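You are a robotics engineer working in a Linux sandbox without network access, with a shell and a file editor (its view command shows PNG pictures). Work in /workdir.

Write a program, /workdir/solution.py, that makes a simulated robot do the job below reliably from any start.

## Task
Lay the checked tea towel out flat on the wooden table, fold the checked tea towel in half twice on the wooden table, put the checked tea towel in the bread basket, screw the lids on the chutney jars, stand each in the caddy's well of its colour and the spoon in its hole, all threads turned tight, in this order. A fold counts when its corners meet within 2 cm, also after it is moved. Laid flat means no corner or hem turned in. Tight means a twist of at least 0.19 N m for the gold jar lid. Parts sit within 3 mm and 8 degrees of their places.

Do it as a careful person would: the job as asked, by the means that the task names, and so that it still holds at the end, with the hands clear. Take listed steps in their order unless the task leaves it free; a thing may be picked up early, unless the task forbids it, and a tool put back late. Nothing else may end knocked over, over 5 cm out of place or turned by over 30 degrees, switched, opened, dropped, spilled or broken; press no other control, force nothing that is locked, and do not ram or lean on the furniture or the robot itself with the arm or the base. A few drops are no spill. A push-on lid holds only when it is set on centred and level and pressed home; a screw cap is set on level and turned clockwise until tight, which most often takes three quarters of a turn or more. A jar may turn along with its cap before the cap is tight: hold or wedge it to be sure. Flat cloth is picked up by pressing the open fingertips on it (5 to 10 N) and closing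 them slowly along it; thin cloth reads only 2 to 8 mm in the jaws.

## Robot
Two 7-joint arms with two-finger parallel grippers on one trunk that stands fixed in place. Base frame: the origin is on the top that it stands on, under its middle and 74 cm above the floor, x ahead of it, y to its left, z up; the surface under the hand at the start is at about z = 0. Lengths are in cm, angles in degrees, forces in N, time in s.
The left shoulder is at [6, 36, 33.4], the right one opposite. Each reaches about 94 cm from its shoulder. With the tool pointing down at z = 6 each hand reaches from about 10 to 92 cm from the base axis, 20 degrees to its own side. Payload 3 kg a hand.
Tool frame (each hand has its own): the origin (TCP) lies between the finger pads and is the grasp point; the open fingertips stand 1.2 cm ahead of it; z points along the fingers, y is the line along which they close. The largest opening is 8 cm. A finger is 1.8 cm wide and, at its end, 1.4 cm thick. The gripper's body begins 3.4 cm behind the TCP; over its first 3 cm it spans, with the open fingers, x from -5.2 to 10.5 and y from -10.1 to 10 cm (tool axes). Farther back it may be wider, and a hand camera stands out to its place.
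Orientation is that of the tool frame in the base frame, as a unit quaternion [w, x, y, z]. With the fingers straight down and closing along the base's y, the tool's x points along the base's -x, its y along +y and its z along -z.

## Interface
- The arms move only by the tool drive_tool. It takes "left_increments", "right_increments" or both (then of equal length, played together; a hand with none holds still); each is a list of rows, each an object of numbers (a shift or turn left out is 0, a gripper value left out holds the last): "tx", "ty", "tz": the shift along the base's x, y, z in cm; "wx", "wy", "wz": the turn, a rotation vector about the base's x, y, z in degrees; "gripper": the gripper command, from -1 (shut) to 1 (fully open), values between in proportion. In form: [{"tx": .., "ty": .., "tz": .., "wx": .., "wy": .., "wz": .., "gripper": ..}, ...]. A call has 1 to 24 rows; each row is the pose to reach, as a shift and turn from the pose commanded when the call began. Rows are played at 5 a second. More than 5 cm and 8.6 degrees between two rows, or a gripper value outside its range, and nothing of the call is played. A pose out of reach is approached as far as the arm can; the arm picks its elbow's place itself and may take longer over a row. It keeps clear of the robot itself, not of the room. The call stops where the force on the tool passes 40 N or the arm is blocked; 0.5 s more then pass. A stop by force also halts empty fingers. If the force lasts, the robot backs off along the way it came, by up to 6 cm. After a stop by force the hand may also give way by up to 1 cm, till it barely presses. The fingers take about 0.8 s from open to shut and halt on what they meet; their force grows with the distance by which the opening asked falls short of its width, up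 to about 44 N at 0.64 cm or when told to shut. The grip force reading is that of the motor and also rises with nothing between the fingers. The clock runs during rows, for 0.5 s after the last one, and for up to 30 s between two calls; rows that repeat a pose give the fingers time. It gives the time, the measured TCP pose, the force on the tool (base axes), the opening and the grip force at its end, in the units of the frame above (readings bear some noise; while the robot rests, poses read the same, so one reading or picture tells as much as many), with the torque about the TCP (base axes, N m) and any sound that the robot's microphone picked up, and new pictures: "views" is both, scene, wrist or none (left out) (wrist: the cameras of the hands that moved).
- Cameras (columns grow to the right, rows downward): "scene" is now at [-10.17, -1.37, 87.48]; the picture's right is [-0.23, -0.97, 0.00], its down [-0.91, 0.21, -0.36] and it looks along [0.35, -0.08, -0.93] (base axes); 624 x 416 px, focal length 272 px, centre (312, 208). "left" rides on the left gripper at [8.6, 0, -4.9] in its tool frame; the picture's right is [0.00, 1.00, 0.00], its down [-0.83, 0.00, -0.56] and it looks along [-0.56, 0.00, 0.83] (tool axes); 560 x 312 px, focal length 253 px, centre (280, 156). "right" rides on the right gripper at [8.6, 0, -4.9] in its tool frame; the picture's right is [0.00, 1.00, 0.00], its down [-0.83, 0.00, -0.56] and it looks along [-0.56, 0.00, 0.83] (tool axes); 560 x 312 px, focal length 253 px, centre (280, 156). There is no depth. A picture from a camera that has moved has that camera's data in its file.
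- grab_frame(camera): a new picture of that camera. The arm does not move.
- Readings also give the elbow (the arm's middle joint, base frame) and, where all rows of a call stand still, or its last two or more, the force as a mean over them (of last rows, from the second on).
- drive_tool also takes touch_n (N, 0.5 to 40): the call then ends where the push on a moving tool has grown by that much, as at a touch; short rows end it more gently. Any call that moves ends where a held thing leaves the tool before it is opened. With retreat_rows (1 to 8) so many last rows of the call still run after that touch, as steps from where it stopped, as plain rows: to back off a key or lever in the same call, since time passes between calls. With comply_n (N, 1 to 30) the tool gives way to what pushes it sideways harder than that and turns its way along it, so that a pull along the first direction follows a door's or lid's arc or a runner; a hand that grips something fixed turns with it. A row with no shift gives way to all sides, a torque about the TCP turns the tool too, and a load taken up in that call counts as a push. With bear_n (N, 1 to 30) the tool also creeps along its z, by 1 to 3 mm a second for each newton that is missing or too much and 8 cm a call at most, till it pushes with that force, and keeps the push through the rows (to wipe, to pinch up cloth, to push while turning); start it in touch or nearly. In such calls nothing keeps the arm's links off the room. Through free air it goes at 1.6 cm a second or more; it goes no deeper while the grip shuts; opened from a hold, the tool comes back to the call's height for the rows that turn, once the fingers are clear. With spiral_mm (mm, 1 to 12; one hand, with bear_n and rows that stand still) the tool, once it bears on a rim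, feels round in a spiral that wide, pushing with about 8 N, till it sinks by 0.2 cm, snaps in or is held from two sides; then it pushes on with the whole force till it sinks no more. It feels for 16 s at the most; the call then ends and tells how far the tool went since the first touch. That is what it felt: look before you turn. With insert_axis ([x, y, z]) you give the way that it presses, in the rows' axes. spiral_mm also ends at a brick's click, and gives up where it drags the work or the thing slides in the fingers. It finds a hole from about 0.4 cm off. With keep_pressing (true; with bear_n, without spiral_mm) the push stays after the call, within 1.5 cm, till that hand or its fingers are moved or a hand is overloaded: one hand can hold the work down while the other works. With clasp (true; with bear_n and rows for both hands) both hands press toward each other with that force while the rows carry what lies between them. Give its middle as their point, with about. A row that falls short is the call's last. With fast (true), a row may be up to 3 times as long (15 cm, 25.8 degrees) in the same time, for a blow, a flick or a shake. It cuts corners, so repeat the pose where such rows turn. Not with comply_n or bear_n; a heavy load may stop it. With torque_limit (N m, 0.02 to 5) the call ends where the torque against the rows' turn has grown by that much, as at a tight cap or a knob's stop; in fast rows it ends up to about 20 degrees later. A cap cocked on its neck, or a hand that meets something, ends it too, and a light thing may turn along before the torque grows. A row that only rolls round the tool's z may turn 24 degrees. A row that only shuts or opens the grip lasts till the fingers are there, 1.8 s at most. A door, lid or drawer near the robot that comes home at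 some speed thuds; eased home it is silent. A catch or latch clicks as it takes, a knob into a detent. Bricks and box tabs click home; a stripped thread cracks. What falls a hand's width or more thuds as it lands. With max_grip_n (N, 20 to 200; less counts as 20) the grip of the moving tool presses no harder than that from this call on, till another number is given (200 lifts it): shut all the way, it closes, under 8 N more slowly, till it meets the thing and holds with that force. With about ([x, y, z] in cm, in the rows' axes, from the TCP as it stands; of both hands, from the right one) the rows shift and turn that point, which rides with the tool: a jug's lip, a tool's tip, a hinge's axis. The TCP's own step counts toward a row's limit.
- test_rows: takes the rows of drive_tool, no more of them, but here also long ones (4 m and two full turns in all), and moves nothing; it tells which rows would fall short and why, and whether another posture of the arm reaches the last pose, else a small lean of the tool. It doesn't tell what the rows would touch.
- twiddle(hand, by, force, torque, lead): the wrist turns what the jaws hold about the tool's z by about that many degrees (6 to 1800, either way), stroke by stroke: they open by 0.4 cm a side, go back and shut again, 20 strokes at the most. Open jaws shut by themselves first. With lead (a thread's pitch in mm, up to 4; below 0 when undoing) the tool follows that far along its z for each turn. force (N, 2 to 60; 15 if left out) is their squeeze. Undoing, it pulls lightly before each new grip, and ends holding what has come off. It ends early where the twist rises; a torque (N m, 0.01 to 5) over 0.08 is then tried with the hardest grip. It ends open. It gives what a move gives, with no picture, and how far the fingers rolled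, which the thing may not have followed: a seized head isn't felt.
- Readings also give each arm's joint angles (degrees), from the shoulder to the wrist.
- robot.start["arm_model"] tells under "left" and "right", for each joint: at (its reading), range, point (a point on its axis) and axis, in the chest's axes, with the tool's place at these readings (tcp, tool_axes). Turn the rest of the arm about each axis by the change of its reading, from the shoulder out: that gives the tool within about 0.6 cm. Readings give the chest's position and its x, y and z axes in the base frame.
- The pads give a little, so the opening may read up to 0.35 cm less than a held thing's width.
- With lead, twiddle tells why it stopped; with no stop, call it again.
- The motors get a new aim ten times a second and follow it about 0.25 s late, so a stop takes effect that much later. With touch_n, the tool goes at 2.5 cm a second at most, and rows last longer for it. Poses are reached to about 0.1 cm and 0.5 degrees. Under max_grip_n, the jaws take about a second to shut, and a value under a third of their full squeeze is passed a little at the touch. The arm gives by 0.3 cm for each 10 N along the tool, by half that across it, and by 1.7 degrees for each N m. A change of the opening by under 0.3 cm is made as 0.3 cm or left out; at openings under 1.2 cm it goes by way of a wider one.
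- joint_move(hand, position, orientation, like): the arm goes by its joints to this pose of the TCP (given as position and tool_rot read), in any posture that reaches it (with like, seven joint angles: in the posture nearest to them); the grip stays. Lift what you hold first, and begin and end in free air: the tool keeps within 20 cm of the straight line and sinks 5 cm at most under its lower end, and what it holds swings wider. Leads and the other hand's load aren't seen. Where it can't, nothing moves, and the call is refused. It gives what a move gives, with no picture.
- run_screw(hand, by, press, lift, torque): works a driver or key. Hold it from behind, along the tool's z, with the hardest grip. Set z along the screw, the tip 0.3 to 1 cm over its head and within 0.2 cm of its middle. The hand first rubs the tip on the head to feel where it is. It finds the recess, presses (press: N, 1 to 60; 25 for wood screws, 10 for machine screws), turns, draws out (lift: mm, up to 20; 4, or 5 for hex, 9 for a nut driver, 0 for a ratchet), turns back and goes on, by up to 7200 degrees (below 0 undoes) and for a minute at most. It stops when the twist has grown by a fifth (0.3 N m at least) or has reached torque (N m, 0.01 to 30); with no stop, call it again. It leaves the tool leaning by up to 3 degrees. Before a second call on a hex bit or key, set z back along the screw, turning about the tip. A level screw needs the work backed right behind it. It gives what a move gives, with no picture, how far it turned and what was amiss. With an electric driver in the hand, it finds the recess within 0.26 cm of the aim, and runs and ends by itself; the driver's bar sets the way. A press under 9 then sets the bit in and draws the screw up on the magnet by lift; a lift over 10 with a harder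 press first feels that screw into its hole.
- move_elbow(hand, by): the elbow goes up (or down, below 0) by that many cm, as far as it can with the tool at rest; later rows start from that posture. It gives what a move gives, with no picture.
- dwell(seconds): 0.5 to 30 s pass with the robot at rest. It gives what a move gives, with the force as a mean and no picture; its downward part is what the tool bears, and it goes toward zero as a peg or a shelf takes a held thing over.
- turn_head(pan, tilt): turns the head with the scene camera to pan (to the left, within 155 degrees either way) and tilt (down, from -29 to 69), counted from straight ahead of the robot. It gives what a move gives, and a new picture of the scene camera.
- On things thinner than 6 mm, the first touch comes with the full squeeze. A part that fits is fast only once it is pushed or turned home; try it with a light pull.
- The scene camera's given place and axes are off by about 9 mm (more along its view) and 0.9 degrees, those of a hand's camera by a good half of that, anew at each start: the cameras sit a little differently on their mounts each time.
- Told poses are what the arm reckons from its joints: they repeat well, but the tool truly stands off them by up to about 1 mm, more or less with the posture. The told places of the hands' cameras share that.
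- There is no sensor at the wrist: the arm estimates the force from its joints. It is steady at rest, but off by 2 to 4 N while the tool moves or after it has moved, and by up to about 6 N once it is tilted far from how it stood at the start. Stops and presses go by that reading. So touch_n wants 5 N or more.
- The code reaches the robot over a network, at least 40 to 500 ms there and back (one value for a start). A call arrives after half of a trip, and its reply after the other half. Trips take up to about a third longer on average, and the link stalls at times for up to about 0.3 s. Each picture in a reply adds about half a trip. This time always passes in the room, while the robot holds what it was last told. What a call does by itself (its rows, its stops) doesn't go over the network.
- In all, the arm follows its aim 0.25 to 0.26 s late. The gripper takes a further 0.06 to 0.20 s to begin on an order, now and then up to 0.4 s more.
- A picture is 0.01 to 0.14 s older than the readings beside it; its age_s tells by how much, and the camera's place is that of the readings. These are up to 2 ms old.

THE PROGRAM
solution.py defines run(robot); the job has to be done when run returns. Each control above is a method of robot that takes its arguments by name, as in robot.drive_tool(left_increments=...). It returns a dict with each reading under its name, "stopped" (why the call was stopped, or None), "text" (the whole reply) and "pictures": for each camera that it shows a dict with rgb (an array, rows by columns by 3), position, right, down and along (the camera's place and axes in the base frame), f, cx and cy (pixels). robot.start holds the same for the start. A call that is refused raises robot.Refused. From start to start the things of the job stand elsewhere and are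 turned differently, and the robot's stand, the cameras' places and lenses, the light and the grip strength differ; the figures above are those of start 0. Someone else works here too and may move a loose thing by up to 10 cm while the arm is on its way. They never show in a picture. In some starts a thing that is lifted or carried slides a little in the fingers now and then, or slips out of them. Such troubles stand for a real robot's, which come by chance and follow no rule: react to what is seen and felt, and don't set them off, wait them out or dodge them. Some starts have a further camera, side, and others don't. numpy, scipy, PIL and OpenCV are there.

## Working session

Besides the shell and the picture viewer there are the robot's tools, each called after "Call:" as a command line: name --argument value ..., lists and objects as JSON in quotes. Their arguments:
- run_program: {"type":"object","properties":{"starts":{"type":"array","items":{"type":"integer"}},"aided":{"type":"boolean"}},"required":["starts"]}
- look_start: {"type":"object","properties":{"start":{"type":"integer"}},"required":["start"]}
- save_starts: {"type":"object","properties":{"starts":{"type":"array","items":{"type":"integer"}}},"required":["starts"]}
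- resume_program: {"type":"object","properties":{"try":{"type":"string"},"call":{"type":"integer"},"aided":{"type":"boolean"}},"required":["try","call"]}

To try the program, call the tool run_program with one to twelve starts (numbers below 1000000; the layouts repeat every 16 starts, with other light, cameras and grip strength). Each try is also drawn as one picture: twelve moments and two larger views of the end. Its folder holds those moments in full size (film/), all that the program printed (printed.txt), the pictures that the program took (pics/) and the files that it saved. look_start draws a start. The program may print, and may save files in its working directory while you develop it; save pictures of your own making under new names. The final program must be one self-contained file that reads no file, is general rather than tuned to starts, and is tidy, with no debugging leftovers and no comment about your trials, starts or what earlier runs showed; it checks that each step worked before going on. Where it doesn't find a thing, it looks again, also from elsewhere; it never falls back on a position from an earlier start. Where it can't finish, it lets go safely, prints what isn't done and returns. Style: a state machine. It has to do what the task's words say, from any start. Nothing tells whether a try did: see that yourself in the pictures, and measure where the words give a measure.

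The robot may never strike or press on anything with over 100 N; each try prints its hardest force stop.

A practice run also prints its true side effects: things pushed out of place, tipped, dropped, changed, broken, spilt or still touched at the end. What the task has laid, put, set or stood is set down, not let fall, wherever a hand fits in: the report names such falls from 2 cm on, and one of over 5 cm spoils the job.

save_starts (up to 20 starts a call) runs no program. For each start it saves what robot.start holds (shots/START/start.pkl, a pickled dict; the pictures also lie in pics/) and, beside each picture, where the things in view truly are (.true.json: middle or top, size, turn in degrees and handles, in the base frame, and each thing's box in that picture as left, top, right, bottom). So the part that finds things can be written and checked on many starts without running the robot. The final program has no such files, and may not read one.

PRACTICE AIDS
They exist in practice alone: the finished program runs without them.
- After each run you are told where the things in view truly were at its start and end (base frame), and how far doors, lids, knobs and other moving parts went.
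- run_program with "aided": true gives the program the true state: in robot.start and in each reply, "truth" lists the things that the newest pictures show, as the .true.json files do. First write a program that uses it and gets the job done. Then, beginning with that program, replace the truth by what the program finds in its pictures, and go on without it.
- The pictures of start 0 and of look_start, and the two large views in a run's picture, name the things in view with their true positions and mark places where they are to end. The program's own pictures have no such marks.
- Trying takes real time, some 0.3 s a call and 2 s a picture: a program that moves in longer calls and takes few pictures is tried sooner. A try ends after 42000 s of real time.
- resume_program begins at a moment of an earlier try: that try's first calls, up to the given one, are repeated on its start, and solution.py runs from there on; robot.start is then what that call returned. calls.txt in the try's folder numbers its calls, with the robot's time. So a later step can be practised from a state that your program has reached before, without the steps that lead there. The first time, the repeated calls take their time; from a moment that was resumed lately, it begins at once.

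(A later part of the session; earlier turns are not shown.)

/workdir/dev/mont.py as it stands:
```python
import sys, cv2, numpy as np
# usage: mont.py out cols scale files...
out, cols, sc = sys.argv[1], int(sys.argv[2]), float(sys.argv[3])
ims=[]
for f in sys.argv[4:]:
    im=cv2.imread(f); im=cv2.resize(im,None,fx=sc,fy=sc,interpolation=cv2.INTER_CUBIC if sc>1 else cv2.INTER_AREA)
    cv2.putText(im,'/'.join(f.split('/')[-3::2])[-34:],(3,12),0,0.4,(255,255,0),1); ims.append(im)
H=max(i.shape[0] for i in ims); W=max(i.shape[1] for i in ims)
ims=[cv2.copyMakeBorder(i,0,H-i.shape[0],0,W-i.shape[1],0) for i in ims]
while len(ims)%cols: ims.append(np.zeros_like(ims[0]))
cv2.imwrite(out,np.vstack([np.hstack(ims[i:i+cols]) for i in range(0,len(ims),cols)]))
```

View /workdir/pics/m.png

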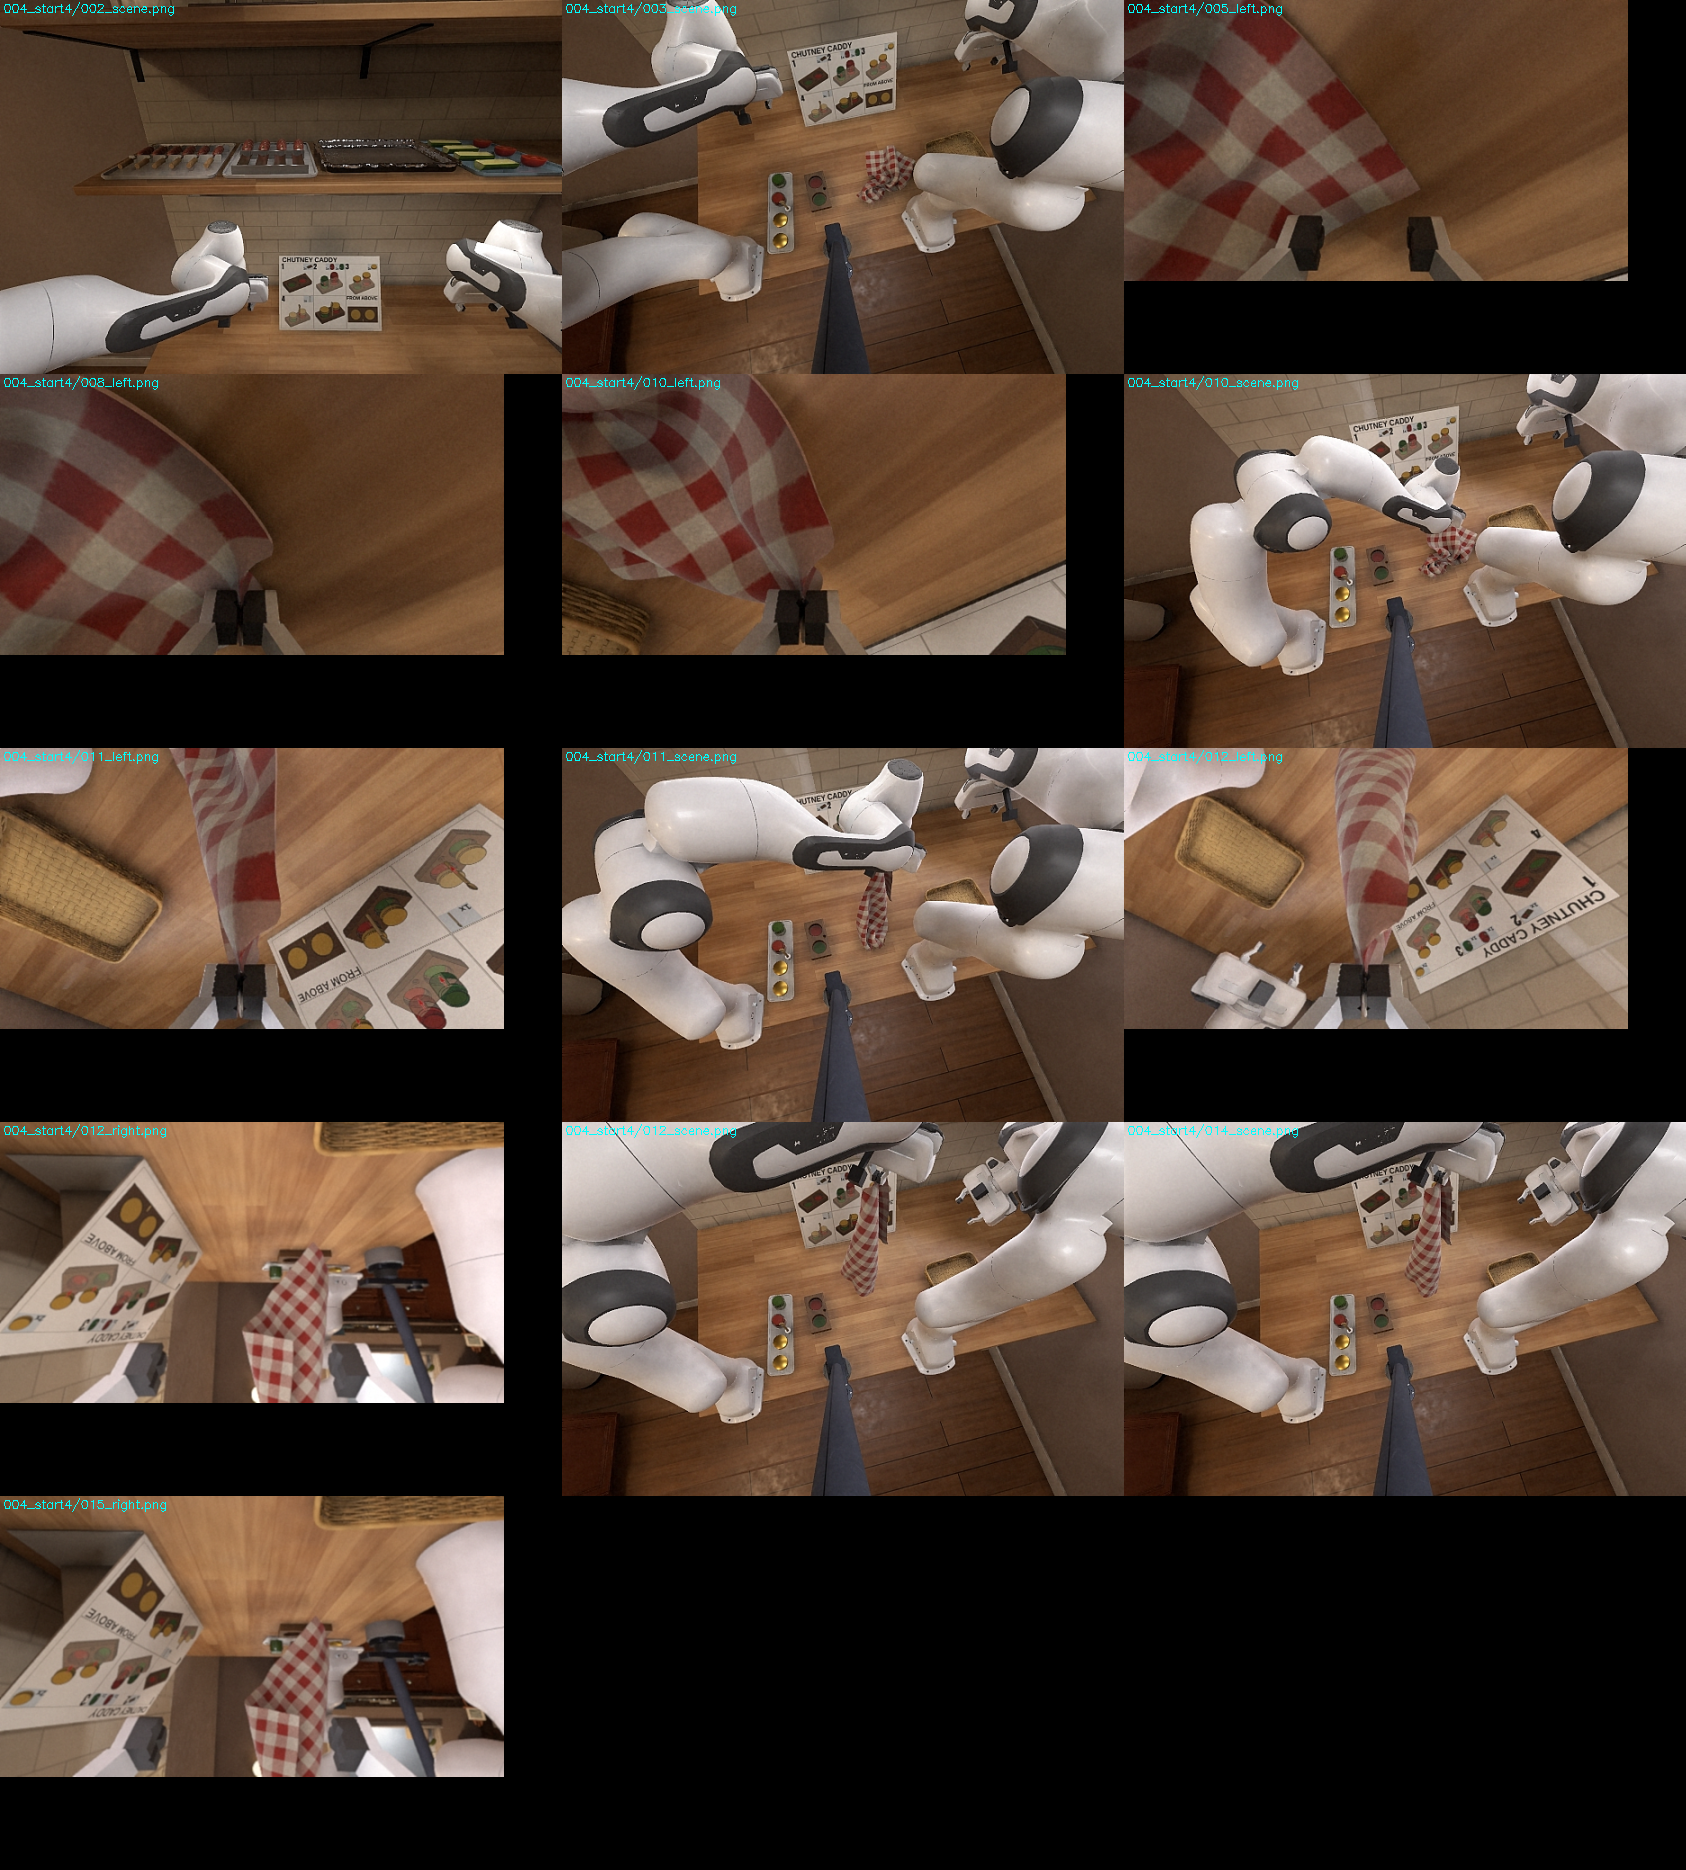

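```bash
cd /workdir
cat > dev/lib0.py <<'E'
import math, time, json, pickle
import numpy as np, cv2
from scipy.spatial.transform import Rotation as Rot, Slerp

def down(yaw=0.0, lean=0.0, roll=0.0):
    return (Rot.from_euler('z', yaw, degrees=True) * Rot.from_euler('y', -lean, degrees=True) * Rot.from_euler('x', roll, degrees=True)
            * Rot.from_quat([0, 1, 0, 0]))
def tip(R, dirdeg, ang):
    """tip the fingers by ang toward world direction dirdeg"""
    a = math.radians(dirdeg)
    return Rot.from_rotvec(np.array([math.sin(a), -math.cos(a), 0]) * math.radians(ang)) * R
G = lambda w: float(np.clip(w / 4 - 1, -1, 1))
V = lambda *a: np.array(a, float)

class Bot:
    def __init__(s, robot):
        s.r = robot; s.last = robot.start; s.truth = robot.start.get('truth'); s.t0 = time.time()
    def pose(s, h):
        q = s.last[h + '_tool_rot']
        return np.array(s.last[h + '_position'], float), Rot.from_quat([q[1], q[2], q[3], q[0]])
    def call(s, name, **kw):
        out = getattr(s.r, name)(**kw)
        if 'left_position' in out: s.last = out
        if out.get('truth'): s.truth = out['truth']
        return out
    def path(s, left=None, right=None, step=4.5, turn=8.0, grip=None, **kw):
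        T = {h: t for h, t in (('left', left), ('right', right)) if t is not None}
        cur = {h: s.pose(h) for h in T}; seq = {h: [] for h in T}; prev = dict(cur)
        for k in range(len(next(iter(T.values())))):
            n = 1
            for h in T:
                p, R = T[h][k]; p0, R0 = prev[h]
                n = max(n, math.ceil(np.linalg.norm(np.array(p) - p0) / step - 1e-6), math.ceil(math.degrees((R * R0.inv()).magnitude()) / turn))
            for h in T:
                p, R = T[h][k]; p = np.array(p, float); p0, R0 = prev[h]; rv = (R * R0.inv()).as_rotvec()
                seq[h] += [(p0 + (p - p0) * i / n, Rot.from_rotvec(rv * i / n) * R0) for i in range(1, n + 1)]
                prev[h] = (p, R)
        N = len(seq[h])
        for a in range(0, N, 24):
            args = {}
            for h in T:
                p0, R0 = cur[h]; rows = []
                for p, R in seq[h][a:a + 24]:
                    row = dict(zip(('tx', 'ty', 'tz', 'wx', 'wy', 'wz'), map(float, np.r_[p - p0, (R * R0.inv()).as_rotvec(degrees=True)])))
                    if grip is not None: row['gripper'] = G(grip) if not isinstance(grip, dict) else G(grip[h])
                    rows.append(row)
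                args[h + '_increments'] = rows; cur[h] = seq[h][a:a + 24][-1]
            k = dict(kw)
            if a + 24 < N: k.pop('views', None)
            out = s.call('drive_tool', **args, **k)
            if out['stopped']:
                print('STOP', out['stopped'][:150]); break
        else:
            for h in T:
                e = np.linalg.norm(s.pose(h)[0] - prev[h][0])
                if e > 0.8: print('SHORT', h, round(e, 2), s.last[h + '_joint angles'])
        return out
    def go(s, left=None, right=None, **kw):
        return s.path(left=left and [left], right=right and [right], **kw)
    def one(s, h, p, R=None, **kw):
        return s.go(**{h: (p, R if R is not None else s.pose(h)[1])}, **kw)
    def rel(s, h, d, **kw):
        p, R = s.pose(h); return s.one(h, p + np.array(d), R, **kw)
    def grip(s, hs, w, n=2, **kw):
        hs = [hs] if isinstance(hs, str) else hs
        return s.call('drive_tool', **{h + '_increments': [dict(gripper=G(w))] * n for h in hs}, **kw)
    def show(s, tag=''):
        L = s.last
        print(tag, 't', L['time_s'], 'real', round(time.time() - s.t0), *[f"| {h[0]} {L[h+'_position']} F{L[h+'_ft_force']} w{L[h+'_width']} g{L[h+'_gripper_force']}" for h in ('left', 'right')])
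    def pic(s, cam):
        return s.call('grab_frame', camera=cam)
    def tw(s):
        for t in s.truth or []:
            if 'towel' in t['name']: return t
    def corners(s):
        return np.array(s.tw()['own_corners'])
    def ptw(s, tag=''):
        t = s.tw()
        print(tag, 'towel', None if t is None else {k: t[k] for k in t if k not in ('name', 'corners', 'box')})
    def pinch(s, h, xy, R, w=3.0, force=7, z=1.35, n=5):
        s.one(h, V(xy[0], xy[1], z + 2.0), R, grip=w)
        s.one(h, V(xy[0], xy[1], z + 0.1), R, step=1.0)
        rows = [dict(gripper=G(w))] * 2 + [dict(gripper=G(x)) for x in np.linspace(w, 1.3, n)[1:]] + [dict(gripper=-1.0)]
        s.call('drive_tool', **{h + '_increments': rows}, bear_n=force)
        s.show('pinched')
E
cat > dev/t3.py <<'E'
def run(robot):
    b = Bot(robot)
    b.go(left=([38,-5,30],down(0)), right=([42,-52,30],down(0)))
    b.one('left',[35.3,-22.4,10],down(-45),grip=3)
    b.pinch('left',[35.3,-22.4],down(-45))
    b.path(left=[([33,-22,25],down(-45)),([38,-28,54],down(-45))],step=3.5); b.show()
    b.call('dwell',seconds=1); b.pic('scene'); b.ptw('hang')
    b.path(left=[([42,-28,48],down(-45)),([42,-15,36],down(-45)),([42,10,18],down(-45))],step=2.5); b.show()
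    b.one('right',[42,-28,25],down(0,-30),views='both'); b.ptw('trail')
    c=b.corners(); k=int(np.argmin(c[:,1])); t=c[k]; d=b.pose('left')[0][:2]-t[:2]; d/=np.linalg.norm(d)
    p=t[:2]+2.6*d
    R=down(90)
    b.one('right',[p[0],p[1],12],R,grip=3)
    b.pinch('right',p,R)
    b.go(left=([42,4,25],down(-45)),right=([40,-30,20],R),step=3)
    b.go(left=([36,1,30],down(-45)),right=([36,-40,30],R),step=3,views='scene'); b.show(); b.ptw('diag')
    for i in range(4):
        b.go(left=([36,2+i,30],down(-45)),right=([36,-40,30],R),step=1); b.show()
    b.pic('scene'); b.ptw('diag')
E
cat dev/lib0.py dev/t3.py > solution.py
```

```text
(no output)
```

Call:
run_program --starts '[4]' --aided true

```text
start 4: the program ran to its end; ended at 51 s after 22 calls; force stops 0; side effects: naan towel is still touched; picture: runs/005_start4/film.png
truly, at the start (base frame, cm): checked tea towel middle [22.6, -24.2, 1.8], its own corners [[19.6, -16.6, 0.1], [14.1, -22.2, 2.0], [29.0, -35.4, 0.3], [36.9, -20.6, 0.1]], 31% lying open; wooden table top [36.9, -26.2, 0.0], turned -90.0 degrees; bread basket top [20.5, -56.4, 0.5], turned -84.0 degrees; wooden caddy middle [23.6, 2.9, 1.2], turned -89.0 degrees; cilantro chutney jar middle [30.8, 17.1, 3.0], turned -97.0 degrees; tomato chutney jar middle [23.0, 18.1, 3.0], turned -97.0 degrees; chutney spoon middle [18.8, 15.4, 6.3], turned -97.0 degrees; gold jar lid middle [15.3, 19.1, 1.1], turned -97.0 degrees; gold jar lid middle [7.6, 20.1, 1.1], turned -97.0 degrees; leaflet middle [64.7, -18.5, 13.3], turned -90.0 degrees; bread basket middle [20.5, -56.4, 2.0], turned -84.0 degrees
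truly, at the end (base frame, cm): checked tea towel middle [37.4, -0.2, 7.6], its own corners [[31.8, 2.5, 0.1], [43.4, -15.4, 0.2], [36.5, 1.9, 2.2], [37.1, 5.4, 27.7]], 19% lying open; wooden table top [36.9, -26.2, 0.0], turned -90.0 degrees; bread basket top [20.5, -56.4, 0.5], turned -84.0 degrees; wooden caddy middle [23.6, 2.9, 1.2], turned -89.0 degrees; cilantro chutney jar middle [30.8, 17.1, 3.0], turned -97.0 degrees; tomato chutney jar middle [23.0, 18.1, 3.0], turned -97.0 degrees; chutney spoon middle [18.8, 15.4, 6.3], turned -97.0 degrees; gold jar lid middle [15.3, 19.1, 1.1], turned -97.0 degrees; gold jar lid middle [7.6, 20.1, 1.1], turned -97.0 degrees; bread basket middle [20.5, -56.4, 2.0], turned -84.0 degrees; narrow dish middle [19.2, 18.6, 1.3], turned -97.0 degrees; leaflet middle [64.7, -18.5, 13.3], turned -90.0 degrees
pinched t 14.3 real 58 | l [35.31, -22.47, 1.34] F[-0.9, 1.1, 7.7] w0.27 g5.5 | r [41.99, -52.0, 30.01] F[0.4, 0.7, 1.1] w7.99 g0.1
SHORT left 4.74 [55.1, 39.2, 19.4, 38.0, -12.2, 103.9, 22.3]
 t 18.2 real 81 | l [37.24, -26.97, 49.44] F[-1.2, 1.7, -0.9] w0.27 g5.4 | r [41.98, -52.02, 30.01] F[0.8, 1.0, 1.1] w7.99 g0.0
hang towel {'centre': [37.5, -27.6, 24.2], 'top_z': 49.3, 'own_corners': [[35.9, -19.3, 10.9], [31.0, -30.3, 1.2], [39.0, -26.2, 22.1], [38.4, -26.5, 47.2]], 'lies_open': 0.15}
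SHORT left 48.74 [55.3, 39.7, 19.2, 37.2, -12.3, 104.3, 22.1]
 t 21.6 real 99 | l [37.33, -27.02, 49.35] F[-1.3, 2.5, 0.6] w0.27 g5.7 | r [41.99, -52.0, 30.01] F[0.6, 0.9, 1.1] w7.99 g0.0
SHORT right 6.1 [89.9, -70.4, -73.2, 137.0, -47.4, 101.3, 50.6]
trail towel {'centre': [36.8, -27.4, 24.2], 'top_z': 49.2, 'own_corners': [[31.8, -20.4, 10.9], [33.0, -34.4, 1.4], [38.5, -24.6, 22.4], [38.4, -26.5, 47.0]], 'lies_open': 0.13}
SHORT right 3.52 [76.8, -82.2, -82.8, 163.1, -78.5, 89.3, -11.5]
SHORT right 4.02 [84.6, -5.7, -87.4, 171.8, -36.0, 12.0, -51.0]
SHORT right 5.91 [84.6, -5.7, -87.4, 171.8, -36.0, 12.0, -50.9]
pinched t 35.8 real 182 | l [37.27, -26.96, 49.38] F[-0.3, 0.1, -1.4] w0.27 g5.9 | r [34.97, -32.28, 6.59] F[2.1, 1.1, 0.9] w1.29 g0.1
SHORT left 36.81 [49.5, 28.7, 20.4, 58.8, -9.5, 94.2, 21.7]
SHORT right 14.25 [120.0, -0.3, -114.8, 173.2, -9.5, 8.0, -69.3]
STOP stopped in row 1 (left hand): the arm was blocked; the commanded pose is now the measured one
 t 38.8 real 202 | l [37.6, -24.43, 47.25] F[1.8, -0.8, -0.1] w0.27 g5.3 | r [34.65, -32.18, 6.76] F[0.4, 0.5, -0.4] w1.29 g0.0
diag towel {'centre': [34.1, -26.3, 22.8], 'top_z': 47.2, 'own_corners': [[39.5, -16.4, 8.7], [24.2, -35.9, 3.8], [42.5, -22.7, 19.8], [38.8, -23.9, 45.2]], 'lies_open': 0.11}
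 t 47.1 real 248 | l [35.99, 2.04, 30.08] F[0.2, 0.3, 1.9] w0.27 g4.8 | r [36.09, -39.87, 30.04] F[0.9, 0.7, -0.8] w1.29 g0.0
 t 48.2 real 252 | l [35.98, 3.04, 29.94] F[1.3, 0.2, 1.2] w0.27 g5.3 | r [35.99, -40.02, 29.98] F[1.4, 1.1, 0.0] w1.29 g0.1
 t 49.2 real 257 | l [36.02, 3.98, 30.03] F[0.6, -0.8, 1.2] w0.27 g6.0 | r [35.99, -40.02, 29.98] F[1.4, 1.0, -0.1] w1.29 g0.0
 t 50.5 real 263 | l [36.02, 4.98, 29.99] F[2.1, -1.6, -0.1] w0.27 g5.4 | r [35.99, -40.0, 29.98] F[1.4, 1.0, 0.0] w1.29 g0.0
diag towel {'centre': [37.4, -0.2, 7.6], 'top_z': 29.9, 'own_corners': [[31.8, 2.5, 0.1], [43.4, -15.4, 0.2], [36.5, 1.9, 2.2], [37.2, 5.4, 27.7]], 'lies_open': 0.19}
```

```bash
cd /workdir
cat > dev/shelf.py <<'E'
import json,numpy as np
def ray(f,u,v):
    c=json.load(open(f)); d=np.array(c['along'])+np.array(c['right'])*(u-c['cx'])/c['f']+np.array(c['down'])*(v-c['cy'])/c['f']
    return np.array(c['position']),d
# shelf front edge (a line along y): intersect two views in the xz plane
p,d=ray('runs/004_start4/pics/002_scene.json',312,200/0.9-22)
print(p,d)
for v in (200,205,213):
  p,d=ray('runs/004_start4/pics/002_scene.json',312,v)
  for (u2,v2) in ((400,62),(400,70)):
    q,e=ray('shots/4/pics/000_side.json',u2,v2)
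    t=np.linalg.solve(np.array([[d[0],-e[0]],[d[2],-e[2]]]),(q-p)[[0,2]]); print(v,v2,p+t[0]*d)
E
python3 dev/shelf.py
cat > dev/t3.py <<'E'
def run(robot):
    b = Bot(robot)
    b.go(left=([38,-5,30],down(0)), right=([42,-56,30],down(0)))
    b.one('left',[35.3,-22.4,10],down(-45),grip=3)
    b.pinch('left',[35.3,-22.4],down(-45))
    H=down(-55,40)
    b.path(left=[([33,-22,25],down(-55,20)),([38,-27,53],H)],step=4); b.show()
    b.pic('scene'); b.ptw('hang')
    b.path(left=[([42,-30,48],H),([42,-15,36],H),([42,10,18],down(-45,10))],step=3); b.show()
    b.one('right',[44,-28,25],down(0,-30),views='both'); b.ptw('trail')
    c=b.corners(); k=int(np.argmin(c[:,1])); t=c[k]; d=b.pose('left')[0][:2]-t[:2]; d/=np.linalg.norm(d)
    p=t[:2]+2.6*d
    R=down(0)
    b.one('right',[p[0],p[1],12],R,grip=3)
    b.pinch('right',p,R)
    H=down(-90,30); R=down(90,30)
    R=tip(down(0),90,30); H=tip(down(0),-90,30)
    b.go(left=([40,1,30],H),right=([40,-39,30],R),step=4,views='scene'); b.show(); b.ptw('diag')
    for i in range(4):
        b.go(left=([40,2+i,30],H),right=([40,-39,30],R),step=1); b.show()
    b.pic('scene'); b.ptw('diag')
E
cat dev/lib0.py dev/t3.py > solution.py
```

```text
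[-5.630e+00 -1.000e-02  9.413e+01] [ 0.91912399 -0.00101506 -0.39509645]
200 62 [ 4.45252482e+01 -6.53919928e-02  7.26212427e+01]
200 70 [ 3.57115970e+01 -5.56581021e-02  7.64009206e+01]
205 62 [50.07467164 -0.07148119 68.95408672]
205 70 [ 3.99171841e+01 -6.02703773e-02  7.35447973e+01]
213 62 [62.40403583 -0.08500977 60.80662742]
213 70 [49.02343988 -0.07025723 67.36050268]
```

Call:
run_program --starts '[4,1]' --aided true

```text
start 4: the program ran to its end; ended at 43 s after 19 calls; force stops 0; side effects: naan towel is still touched; picture: runs/006_start4/film.png
truly, at the start (base frame, cm): checked tea towel middle [22.6, -24.2, 1.8], its own corners [[19.6, -16.6, 0.1], [14.1, -22.2, 2.0], [29.0, -35.4, 0.3], [36.9, -20.6, 0.1]], 31% lying open; wooden table top [36.9, -26.2, 0.0], turned -90.0 degrees; bread basket top [20.5, -56.4, 0.5], turned -84.0 degrees; wooden caddy middle [23.6, 2.9, 1.2], turned -89.0 degrees; cilantro chutney jar middle [30.8, 17.1, 3.0], turned -97.0 degrees; tomato chutney jar middle [23.0, 18.1, 3.0], turned -97.0 degrees; chutney spoon middle [18.8, 15.4, 6.3], turned -97.0 degrees; gold jar lid middle [15.3, 19.1, 1.1], turned -97.0 degrees; gold jar lid middle [7.6, 20.1, 1.1], turned -97.0 degrees; leaflet middle [64.7, -18.5, 13.3], turned -90.0 degrees; bread basket middle [20.5, -56.4, 2.0], turned -84.0 degrees
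truly, at the end (base frame, cm): checked tea towel middle [40.7, -17.3, 20.4], its own corners [[38.2, -23.4, 2.7], [40.0, -39.1, 27.5], [39.6, -11.5, 7.6], [40.4, 5.1, 27.6]], 23% lying open; wooden table top [36.9, -26.2, 0.0], turned -90.0 degrees; bread basket top [20.5, -56.4, 0.5], turned -84.0 degrees; wooden caddy middle [23.6, 2.9, 1.2], turned -89.0 degrees; cilantro chutney jar middle [30.8, 17.1, 3.0], turned -97.0 degrees; tomato chutney jar middle [23.0, 18.1, 3.0], turned -97.0 degrees; chutney spoon middle [18.8, 15.4, 6.3], turned -97.0 degrees; gold jar lid middle [15.3, 19.1, 1.1], turned -97.0 degrees; gold jar lid middle [7.6, 20.1, 1.1], turned -97.0 degrees; leaflet middle [64.7, -18.5, 13.3], turned -90.0 degrees; narrow dish middle [19.2, 18.6, 1.3], turned -97.0 degrees; bread basket middle [20.5, -56.4, 2.0], turned -84.0 degrees
pinched t 14.3 real 60 | l [35.32, -22.48, 1.37] F[1.4, -0.7, 7.1] w0.28 g4.0 | r [41.98, -55.99, 29.94] F[1.2, 1.6, 0.3] w7.99 g0.0
 t 17.9 real 80 | l [37.93, -26.91, 52.8] F[-1.6, 1.7, -2.0] w0.18 g39.0 | r [41.98, -55.98, 29.94] F[1.2, 1.5, 0.2] w7.99 g0.0
hang towel {'centre': [39.1, -29.0, 28.9], 'top_z': 53.5, 'own_corners': [[39.7, -31.9, 14.4], [41.1, -34.1, 5.7], [37.7, -27.6, 28.4], [40.0, -27.3, 51.7]], 'lies_open': 0.13}
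 t 23.5 real 112 | l [41.99, 10.04, 17.9] F[-0.7, 0.5, 0.4] w0.18 g39.1 | r [41.99, -55.98, 29.94] F[1.1, 2.7, -1.3] w7.99 g0.0
trail towel {'centre': [41.6, -6.8, 3.4], 'top_z': 18.0, 'own_corners': [[44.2, -17.2, 0.1], [41.0, -27.9, 0.1], [41.9, 1.0, 0.5], [43.6, 10.4, 16.2]], 'lies_open': 0.38}
pinched t 34.6 real 175 | l [41.99, 10.03, 17.96] F[-2.2, 1.4, -0.3] w0.18 g39.0 | r [41.05, -25.32, 1.47] F[2.5, 1.5, 2.6] w0.2 g38.8
 t 37.2 real 196 | l [39.98, 1.0, 29.94] F[0.3, 1.9, -1.5] w0.18 g38.8 | r [39.97, -38.99, 29.75] F[-1.4, 2.6, -1.8] w0.2 g38.5
diag towel {'centre': [40.5, -19.5, 18.8], 'top_z': 29.8, 'own_corners': [[41.8, -26.0, 2.1], [40.0, -39.4, 27.5], [42.7, -13.7, 6.5], [40.5, 1.3, 27.7]], 'lies_open': 0.32}
 t 38.7 real 203 | l [40.02, 1.96, 30.01] F[0.5, -0.4, -1.2] w0.18 g39.2 | r [40.06, -39.01, 30.0] F[-0.8, 1.2, 0.4] w0.2 g38.7
 t 39.9 real 211 | l [39.99, 2.98, 29.98] F[0.4, 1.2, 1.1] w0.18 g39.0 | r [40.07, -39.01, 30.0] F[-0.9, 1.2, 0.5] w0.2 g38.7
 t 41.2 real 217 | l [40.06, 4.06, 30.01] F[1.0, 2.0, 1.2] w0.18 g38.4 | r [39.96, -38.97, 29.98] F[-1.3, 1.7, -0.8] w0.2 g38.7
 t 42.2 real 222 | l [39.97, 4.98, 30.01] F[-0.3, -1.2, 1.4] w0.18 g39.0 | r [39.95, -38.97, 30.08] F[-1.2, 1.2, 0.4] w0.2 g38.8
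diag towel {'centre': [40.6, -17.3, 20.4], 'top_z': 29.9, 'own_corners': [[38.8, -23.4, 2.8], [40.0, -39.1, 27.5], [39.3, -11.5, 7.7], [40.4, 5.1, 27.6]], 'lies_open': 0.23}

start 1: the program ran to its end; ended at 42 s after 19 calls; force stops 0; side effects: naan towel is still touched; picture: runs/006_start1/film.png
truly, at the start (base frame, cm): checked tea towel middle [22.6, -24.2, 1.8], its own corners [[19.6, -16.6, 0.1], [14.1, -22.2, 2.0], [29.0, -35.4, 0.3], [36.9, -20.6, 0.1]], 31% lying open; wooden table top [36.9, -26.2, 0.0], turned -90.0 degrees; wooden caddy middle [23.9, 1.7, 1.2], turned -74.0 degrees; cilantro chutney jar middle [30.9, 18.0, 3.0], turned -93.0 degrees; tomato chutney jar middle [23.2, 18.5, 3.0], turned -93.0 degrees; chutney spoon middle [19.1, 15.5, 6.3], turned -93.0 degrees; gold jar lid middle [15.4, 18.9, 1.1], turned -93.0 degrees; gold jar lid middle [7.6, 19.4, 1.1], turned -93.0 degrees; leaflet middle [63.5, -19.4, 13.3], turned -84.0 degrees; bread basket middle [16.4, -58.5, 2.0], turned -92.0 degrees
truly, at the end (base frame, cm): checked tea towel middle [39.6, -17.9, 22.3], its own corners [[36.7, -23.9, 6.7], [39.2, -36.9, 27.1], [41.9, -11.7, 6.7], [39.6, 4.3, 27.7]], 30% lying open; wooden table top [36.9, -26.2, 0.0], turned -90.0 degrees; wooden caddy middle [23.9, 1.7, 1.2], turned -74.0 degrees; cilantro chutney jar middle [30.9, 18.0, 3.0], turned -93.0 degrees; tomato chutney jar middle [23.2, 18.5, 3.0], turned -93.0 degrees; chutney spoon middle [19.1, 15.5, 6.3], turned -93.0 degrees; gold jar lid middle [15.4, 18.9, 1.1], turned -93.0 degrees; gold jar lid middle [7.6, 19.4, 1.1], turned -93.0 degrees; leaflet middle [63.5, -19.4, 13.3], turned -84.0 degrees; narrow dish middle [19.3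, 18.7, 1.3], turned -93.0 degrees; bread basket middle [16.4, -58.5, 2.0], turned -92.0 degrees
pinched t 13.2 real 46 | l [35.41, -22.41, 1.41] F[0.7, -0.3, 6.7] w0.28 g4.9 | r [41.95, -56.01, 30.0] F[-0.3, 0.6, 2.1] w8.0 g0.0
 t 16.6 real 65 | l [37.99, -26.94, 52.62] F[-0.7, 1.0, -1.1] w0.28 g4.8 | r [41.96, -56.02, 29.98] F[-0.2, 0.8, 2.6] w8.0 g0.2
hang towel {'centre': [38.7, -28.5, 28.6], 'top_z': 53.3, 'own_corners': [[37.9, -23.4, 14.4], [41.2, -32.6, 5.2], [37.4, -30.0, 28.5], [39.1, -27.6, 50.6]], 'lies_open': 0.14}
 t 21.8 real 93 | l [41.97, 10.03, 17.94] F[0.2, 0.7, 0.8] w0.28 g4.8 | r [41.96, -56.02, 29.98] F[0.4, -0.3, 2.3] w8.0 g0.0
trail towel {'centre': [40.5, -4.5, 3.4], 'top_z': 17.9, 'own_corners': [[38.2, -4.0, 0.1], [34.9, -25.7, 0.1], [45.4, -3.6, 3.4], [42.4, 10.4, 15.7]], 'lies_open': 0.39}
pinched t 34.8 real 159 | l [41.99, 9.99, 17.97] F[-0.4, -0.6, 0.7] w0.28 g4.8 | r [35.42, -23.11, 1.49] F[-2.7, -1.1, 6.2] w0.23 g6.9
 t 38.3 real 182 | l [39.94, 0.98, 30.0] F[2.3, -0.3, -0.3] w0.28 g4.6 | r [39.95, -39.02, 29.9] F[-1.2, 1.0, -1.2] w0.22 g6.8
diag towel {'centre': [39.5, -20.0, 20.3], 'top_z': 29.7, 'own_corners': [[38.7, -26.5, 5.4], [39.0, -37.1, 26.9], [43.3, -13.8, 5.5], [39.5, 0.3, 27.7]], 'lies_open': 0.35}
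 t 39.4 real 188 | l [40.08, 2.02, 30.04] F[0.1, -1.7, -0.7] w0.28 g5.3 | r [40.05, -39.01, 29.96] F[-1.0, 1.8, -0.5] w0.22 g6.3
 t 40.2 real 193 | l [39.94, 3.07, 29.96] F[-0.2, -1.0, 0.4] w0.28 g4.8 | r [39.96, -38.99, 30.07] F[-0.2, 0.8, -0.5] w0.22 g7.2
 t 41.0 real 197 | l [39.94, 3.95, 30.03] F[-0.1, -1.8, 0.0] w0.28 g4.6 | r [39.99, -38.97, 29.95] F[-0.7, 0.7, 0.5] w0.22 g6.9
 t 42.0 real 202 | l [40.02, 4.97, 30.01] F[0.5, -0.5, -0.5] w0.28 g4.4 | r [40.09, -38.99, 30.03] F[-0.2, 1.5, 1.3] w0.22 g7.3
diag towel {'centre': [39.5, -17.9, 22.3], 'top_z': 29.7, 'own_corners': [[36.5, -23.9, 6.7], [39.2, -36.9, 27.1], [41.4, -11.8, 6.7], [39.6, 4.3, 27.7]], 'lies_open': 0.29}
```

```bash
cd /workdir; python3 dev/mont.py pics/m.png 4 0.7 $(ls runs/006_start4/pics/*.png | grep -v 000_| tail -n 4) $(ls runs/006_start1/pics/*.png | grep -v 000_| tail -n 4)
```

```text
(no output)
```

View /workdir/pics/m.png

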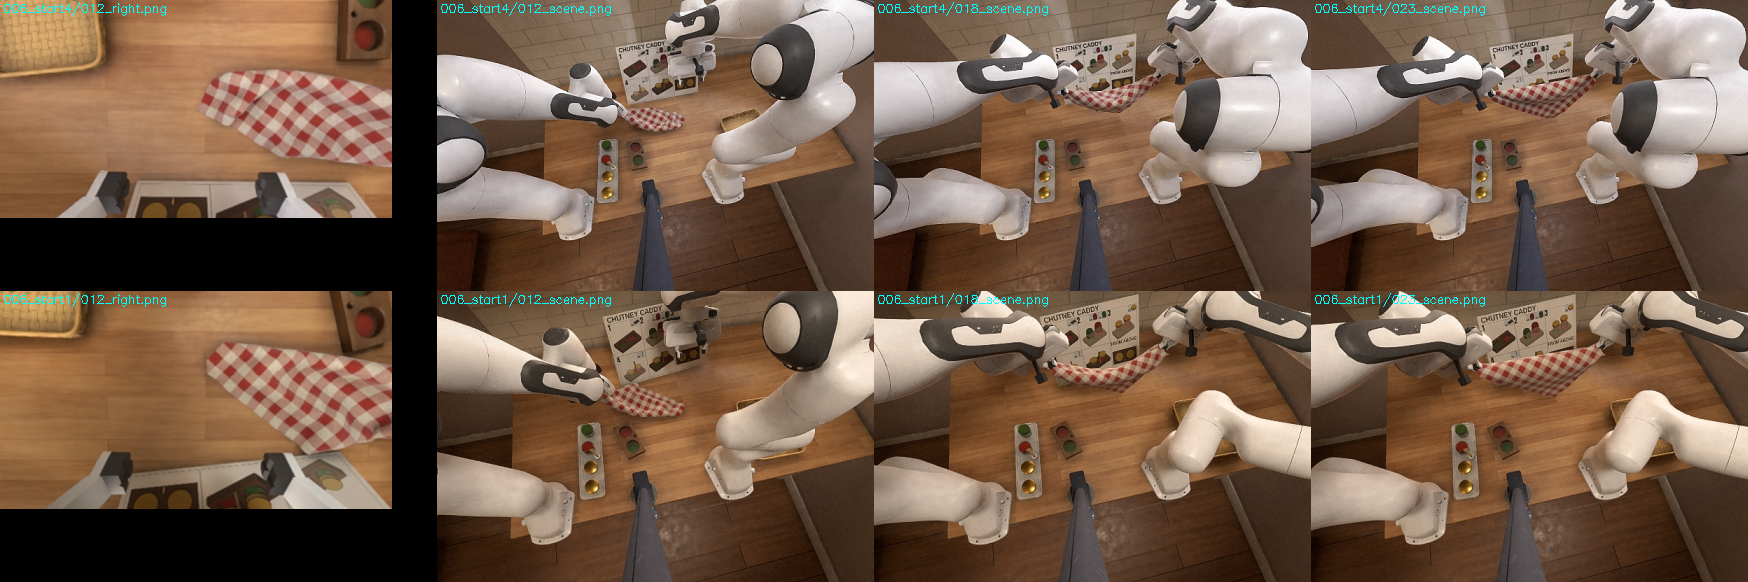

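```bash
cd /workdir
cat > dev/t4.py <<'E'
def run(robot):
    b = Bot(robot)
    b.go(left=([38,-5,30],down(0)), right=([42,-56,30],down(0)))
    b.one('left',[35.3,-22.4,10],down(-45),grip=3)
    b.pinch('left',[35.3,-22.4],down(-45))
    H=down(-55,40)
    b.path(left=[([33,-22,25],down(-55,20)),([38,-27,53],H),([42,-30,48],H),([42,-15,36],H),([42,10,18],down(-45,10))],step=4,grip=0); b.show()
    b.one('right',[44,-28,25],down(0,-30),views='both'); b.ptw('trail')
    c=b.corners(); k=int(np.argmin(c[:,1])); t=c[k]; d=b.pose('left')[0][:2]-t[:2]; d/=np.linalg.norm(d)
    p=t[:2]+2.6*d
    R=down(0)
    b.one('right',[p[0],p[1],12],R,grip=3)
    b.pinch('right',p,R)
    R=tip(down(0),90,30); H=tip(down(0),-90,30)
    b.path(left=[([44,3,30],H),([47,3,24],H),([36,3,12],H),([33,3,10],H)],right=[([44,-39,30],R),([47,-39,24],R),([38,-39,10],R),([36,-39,5],R)],step=3.5,grip=0); b.show(); b.ptw('diag')
    b.grip('right',3)
    b.path(right=[([38,-40,12],down(0)),([47,-22,27],down(0,-30))],views='both'); b.ptw('laid')
    c=b.corners(); 
    k=0; t=c[k]; m=np.array(b.tw()['centre']); d=m[:2]-t[:2]; d/=np.linalg.norm(d); p=t[:2]+2.6*d
    R=down(0)
    b.one('right',[p[0],p[1],12],R,grip=3)
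    b.pinch('right',p,R)
    R=down(0,-20); H=down(0,-20)
    b.path(left=[([34,-4,25],H),([30,-6,36],H)],right=[([38,-30,25],R),([30,-39,36],R)],step=4,grip=0,views='scene'); b.show(); b.ptw('edge')
    b.path(left=[([24,-6,34],H),([24,-6,28],H),([49,-6,4],down(0))],right=[([24,-40,34],R),([24,-40,28],R),([49,-40,4],down(0))],step=3,views='scene'); b.show(); b.ptw('down')
    b.grip(['left','right'],3)
    b.path(left=[([47,-5,12],down(0)),([42,10,30],down(0,-30))],right=[([47,-41,12],down(0)),([44,-24,32],down(0,-30))],views='both'); b.show(); b.ptw('flat')
E
cat dev/lib0.py dev/t4.py > solution.py
```

```text
(no output)
```

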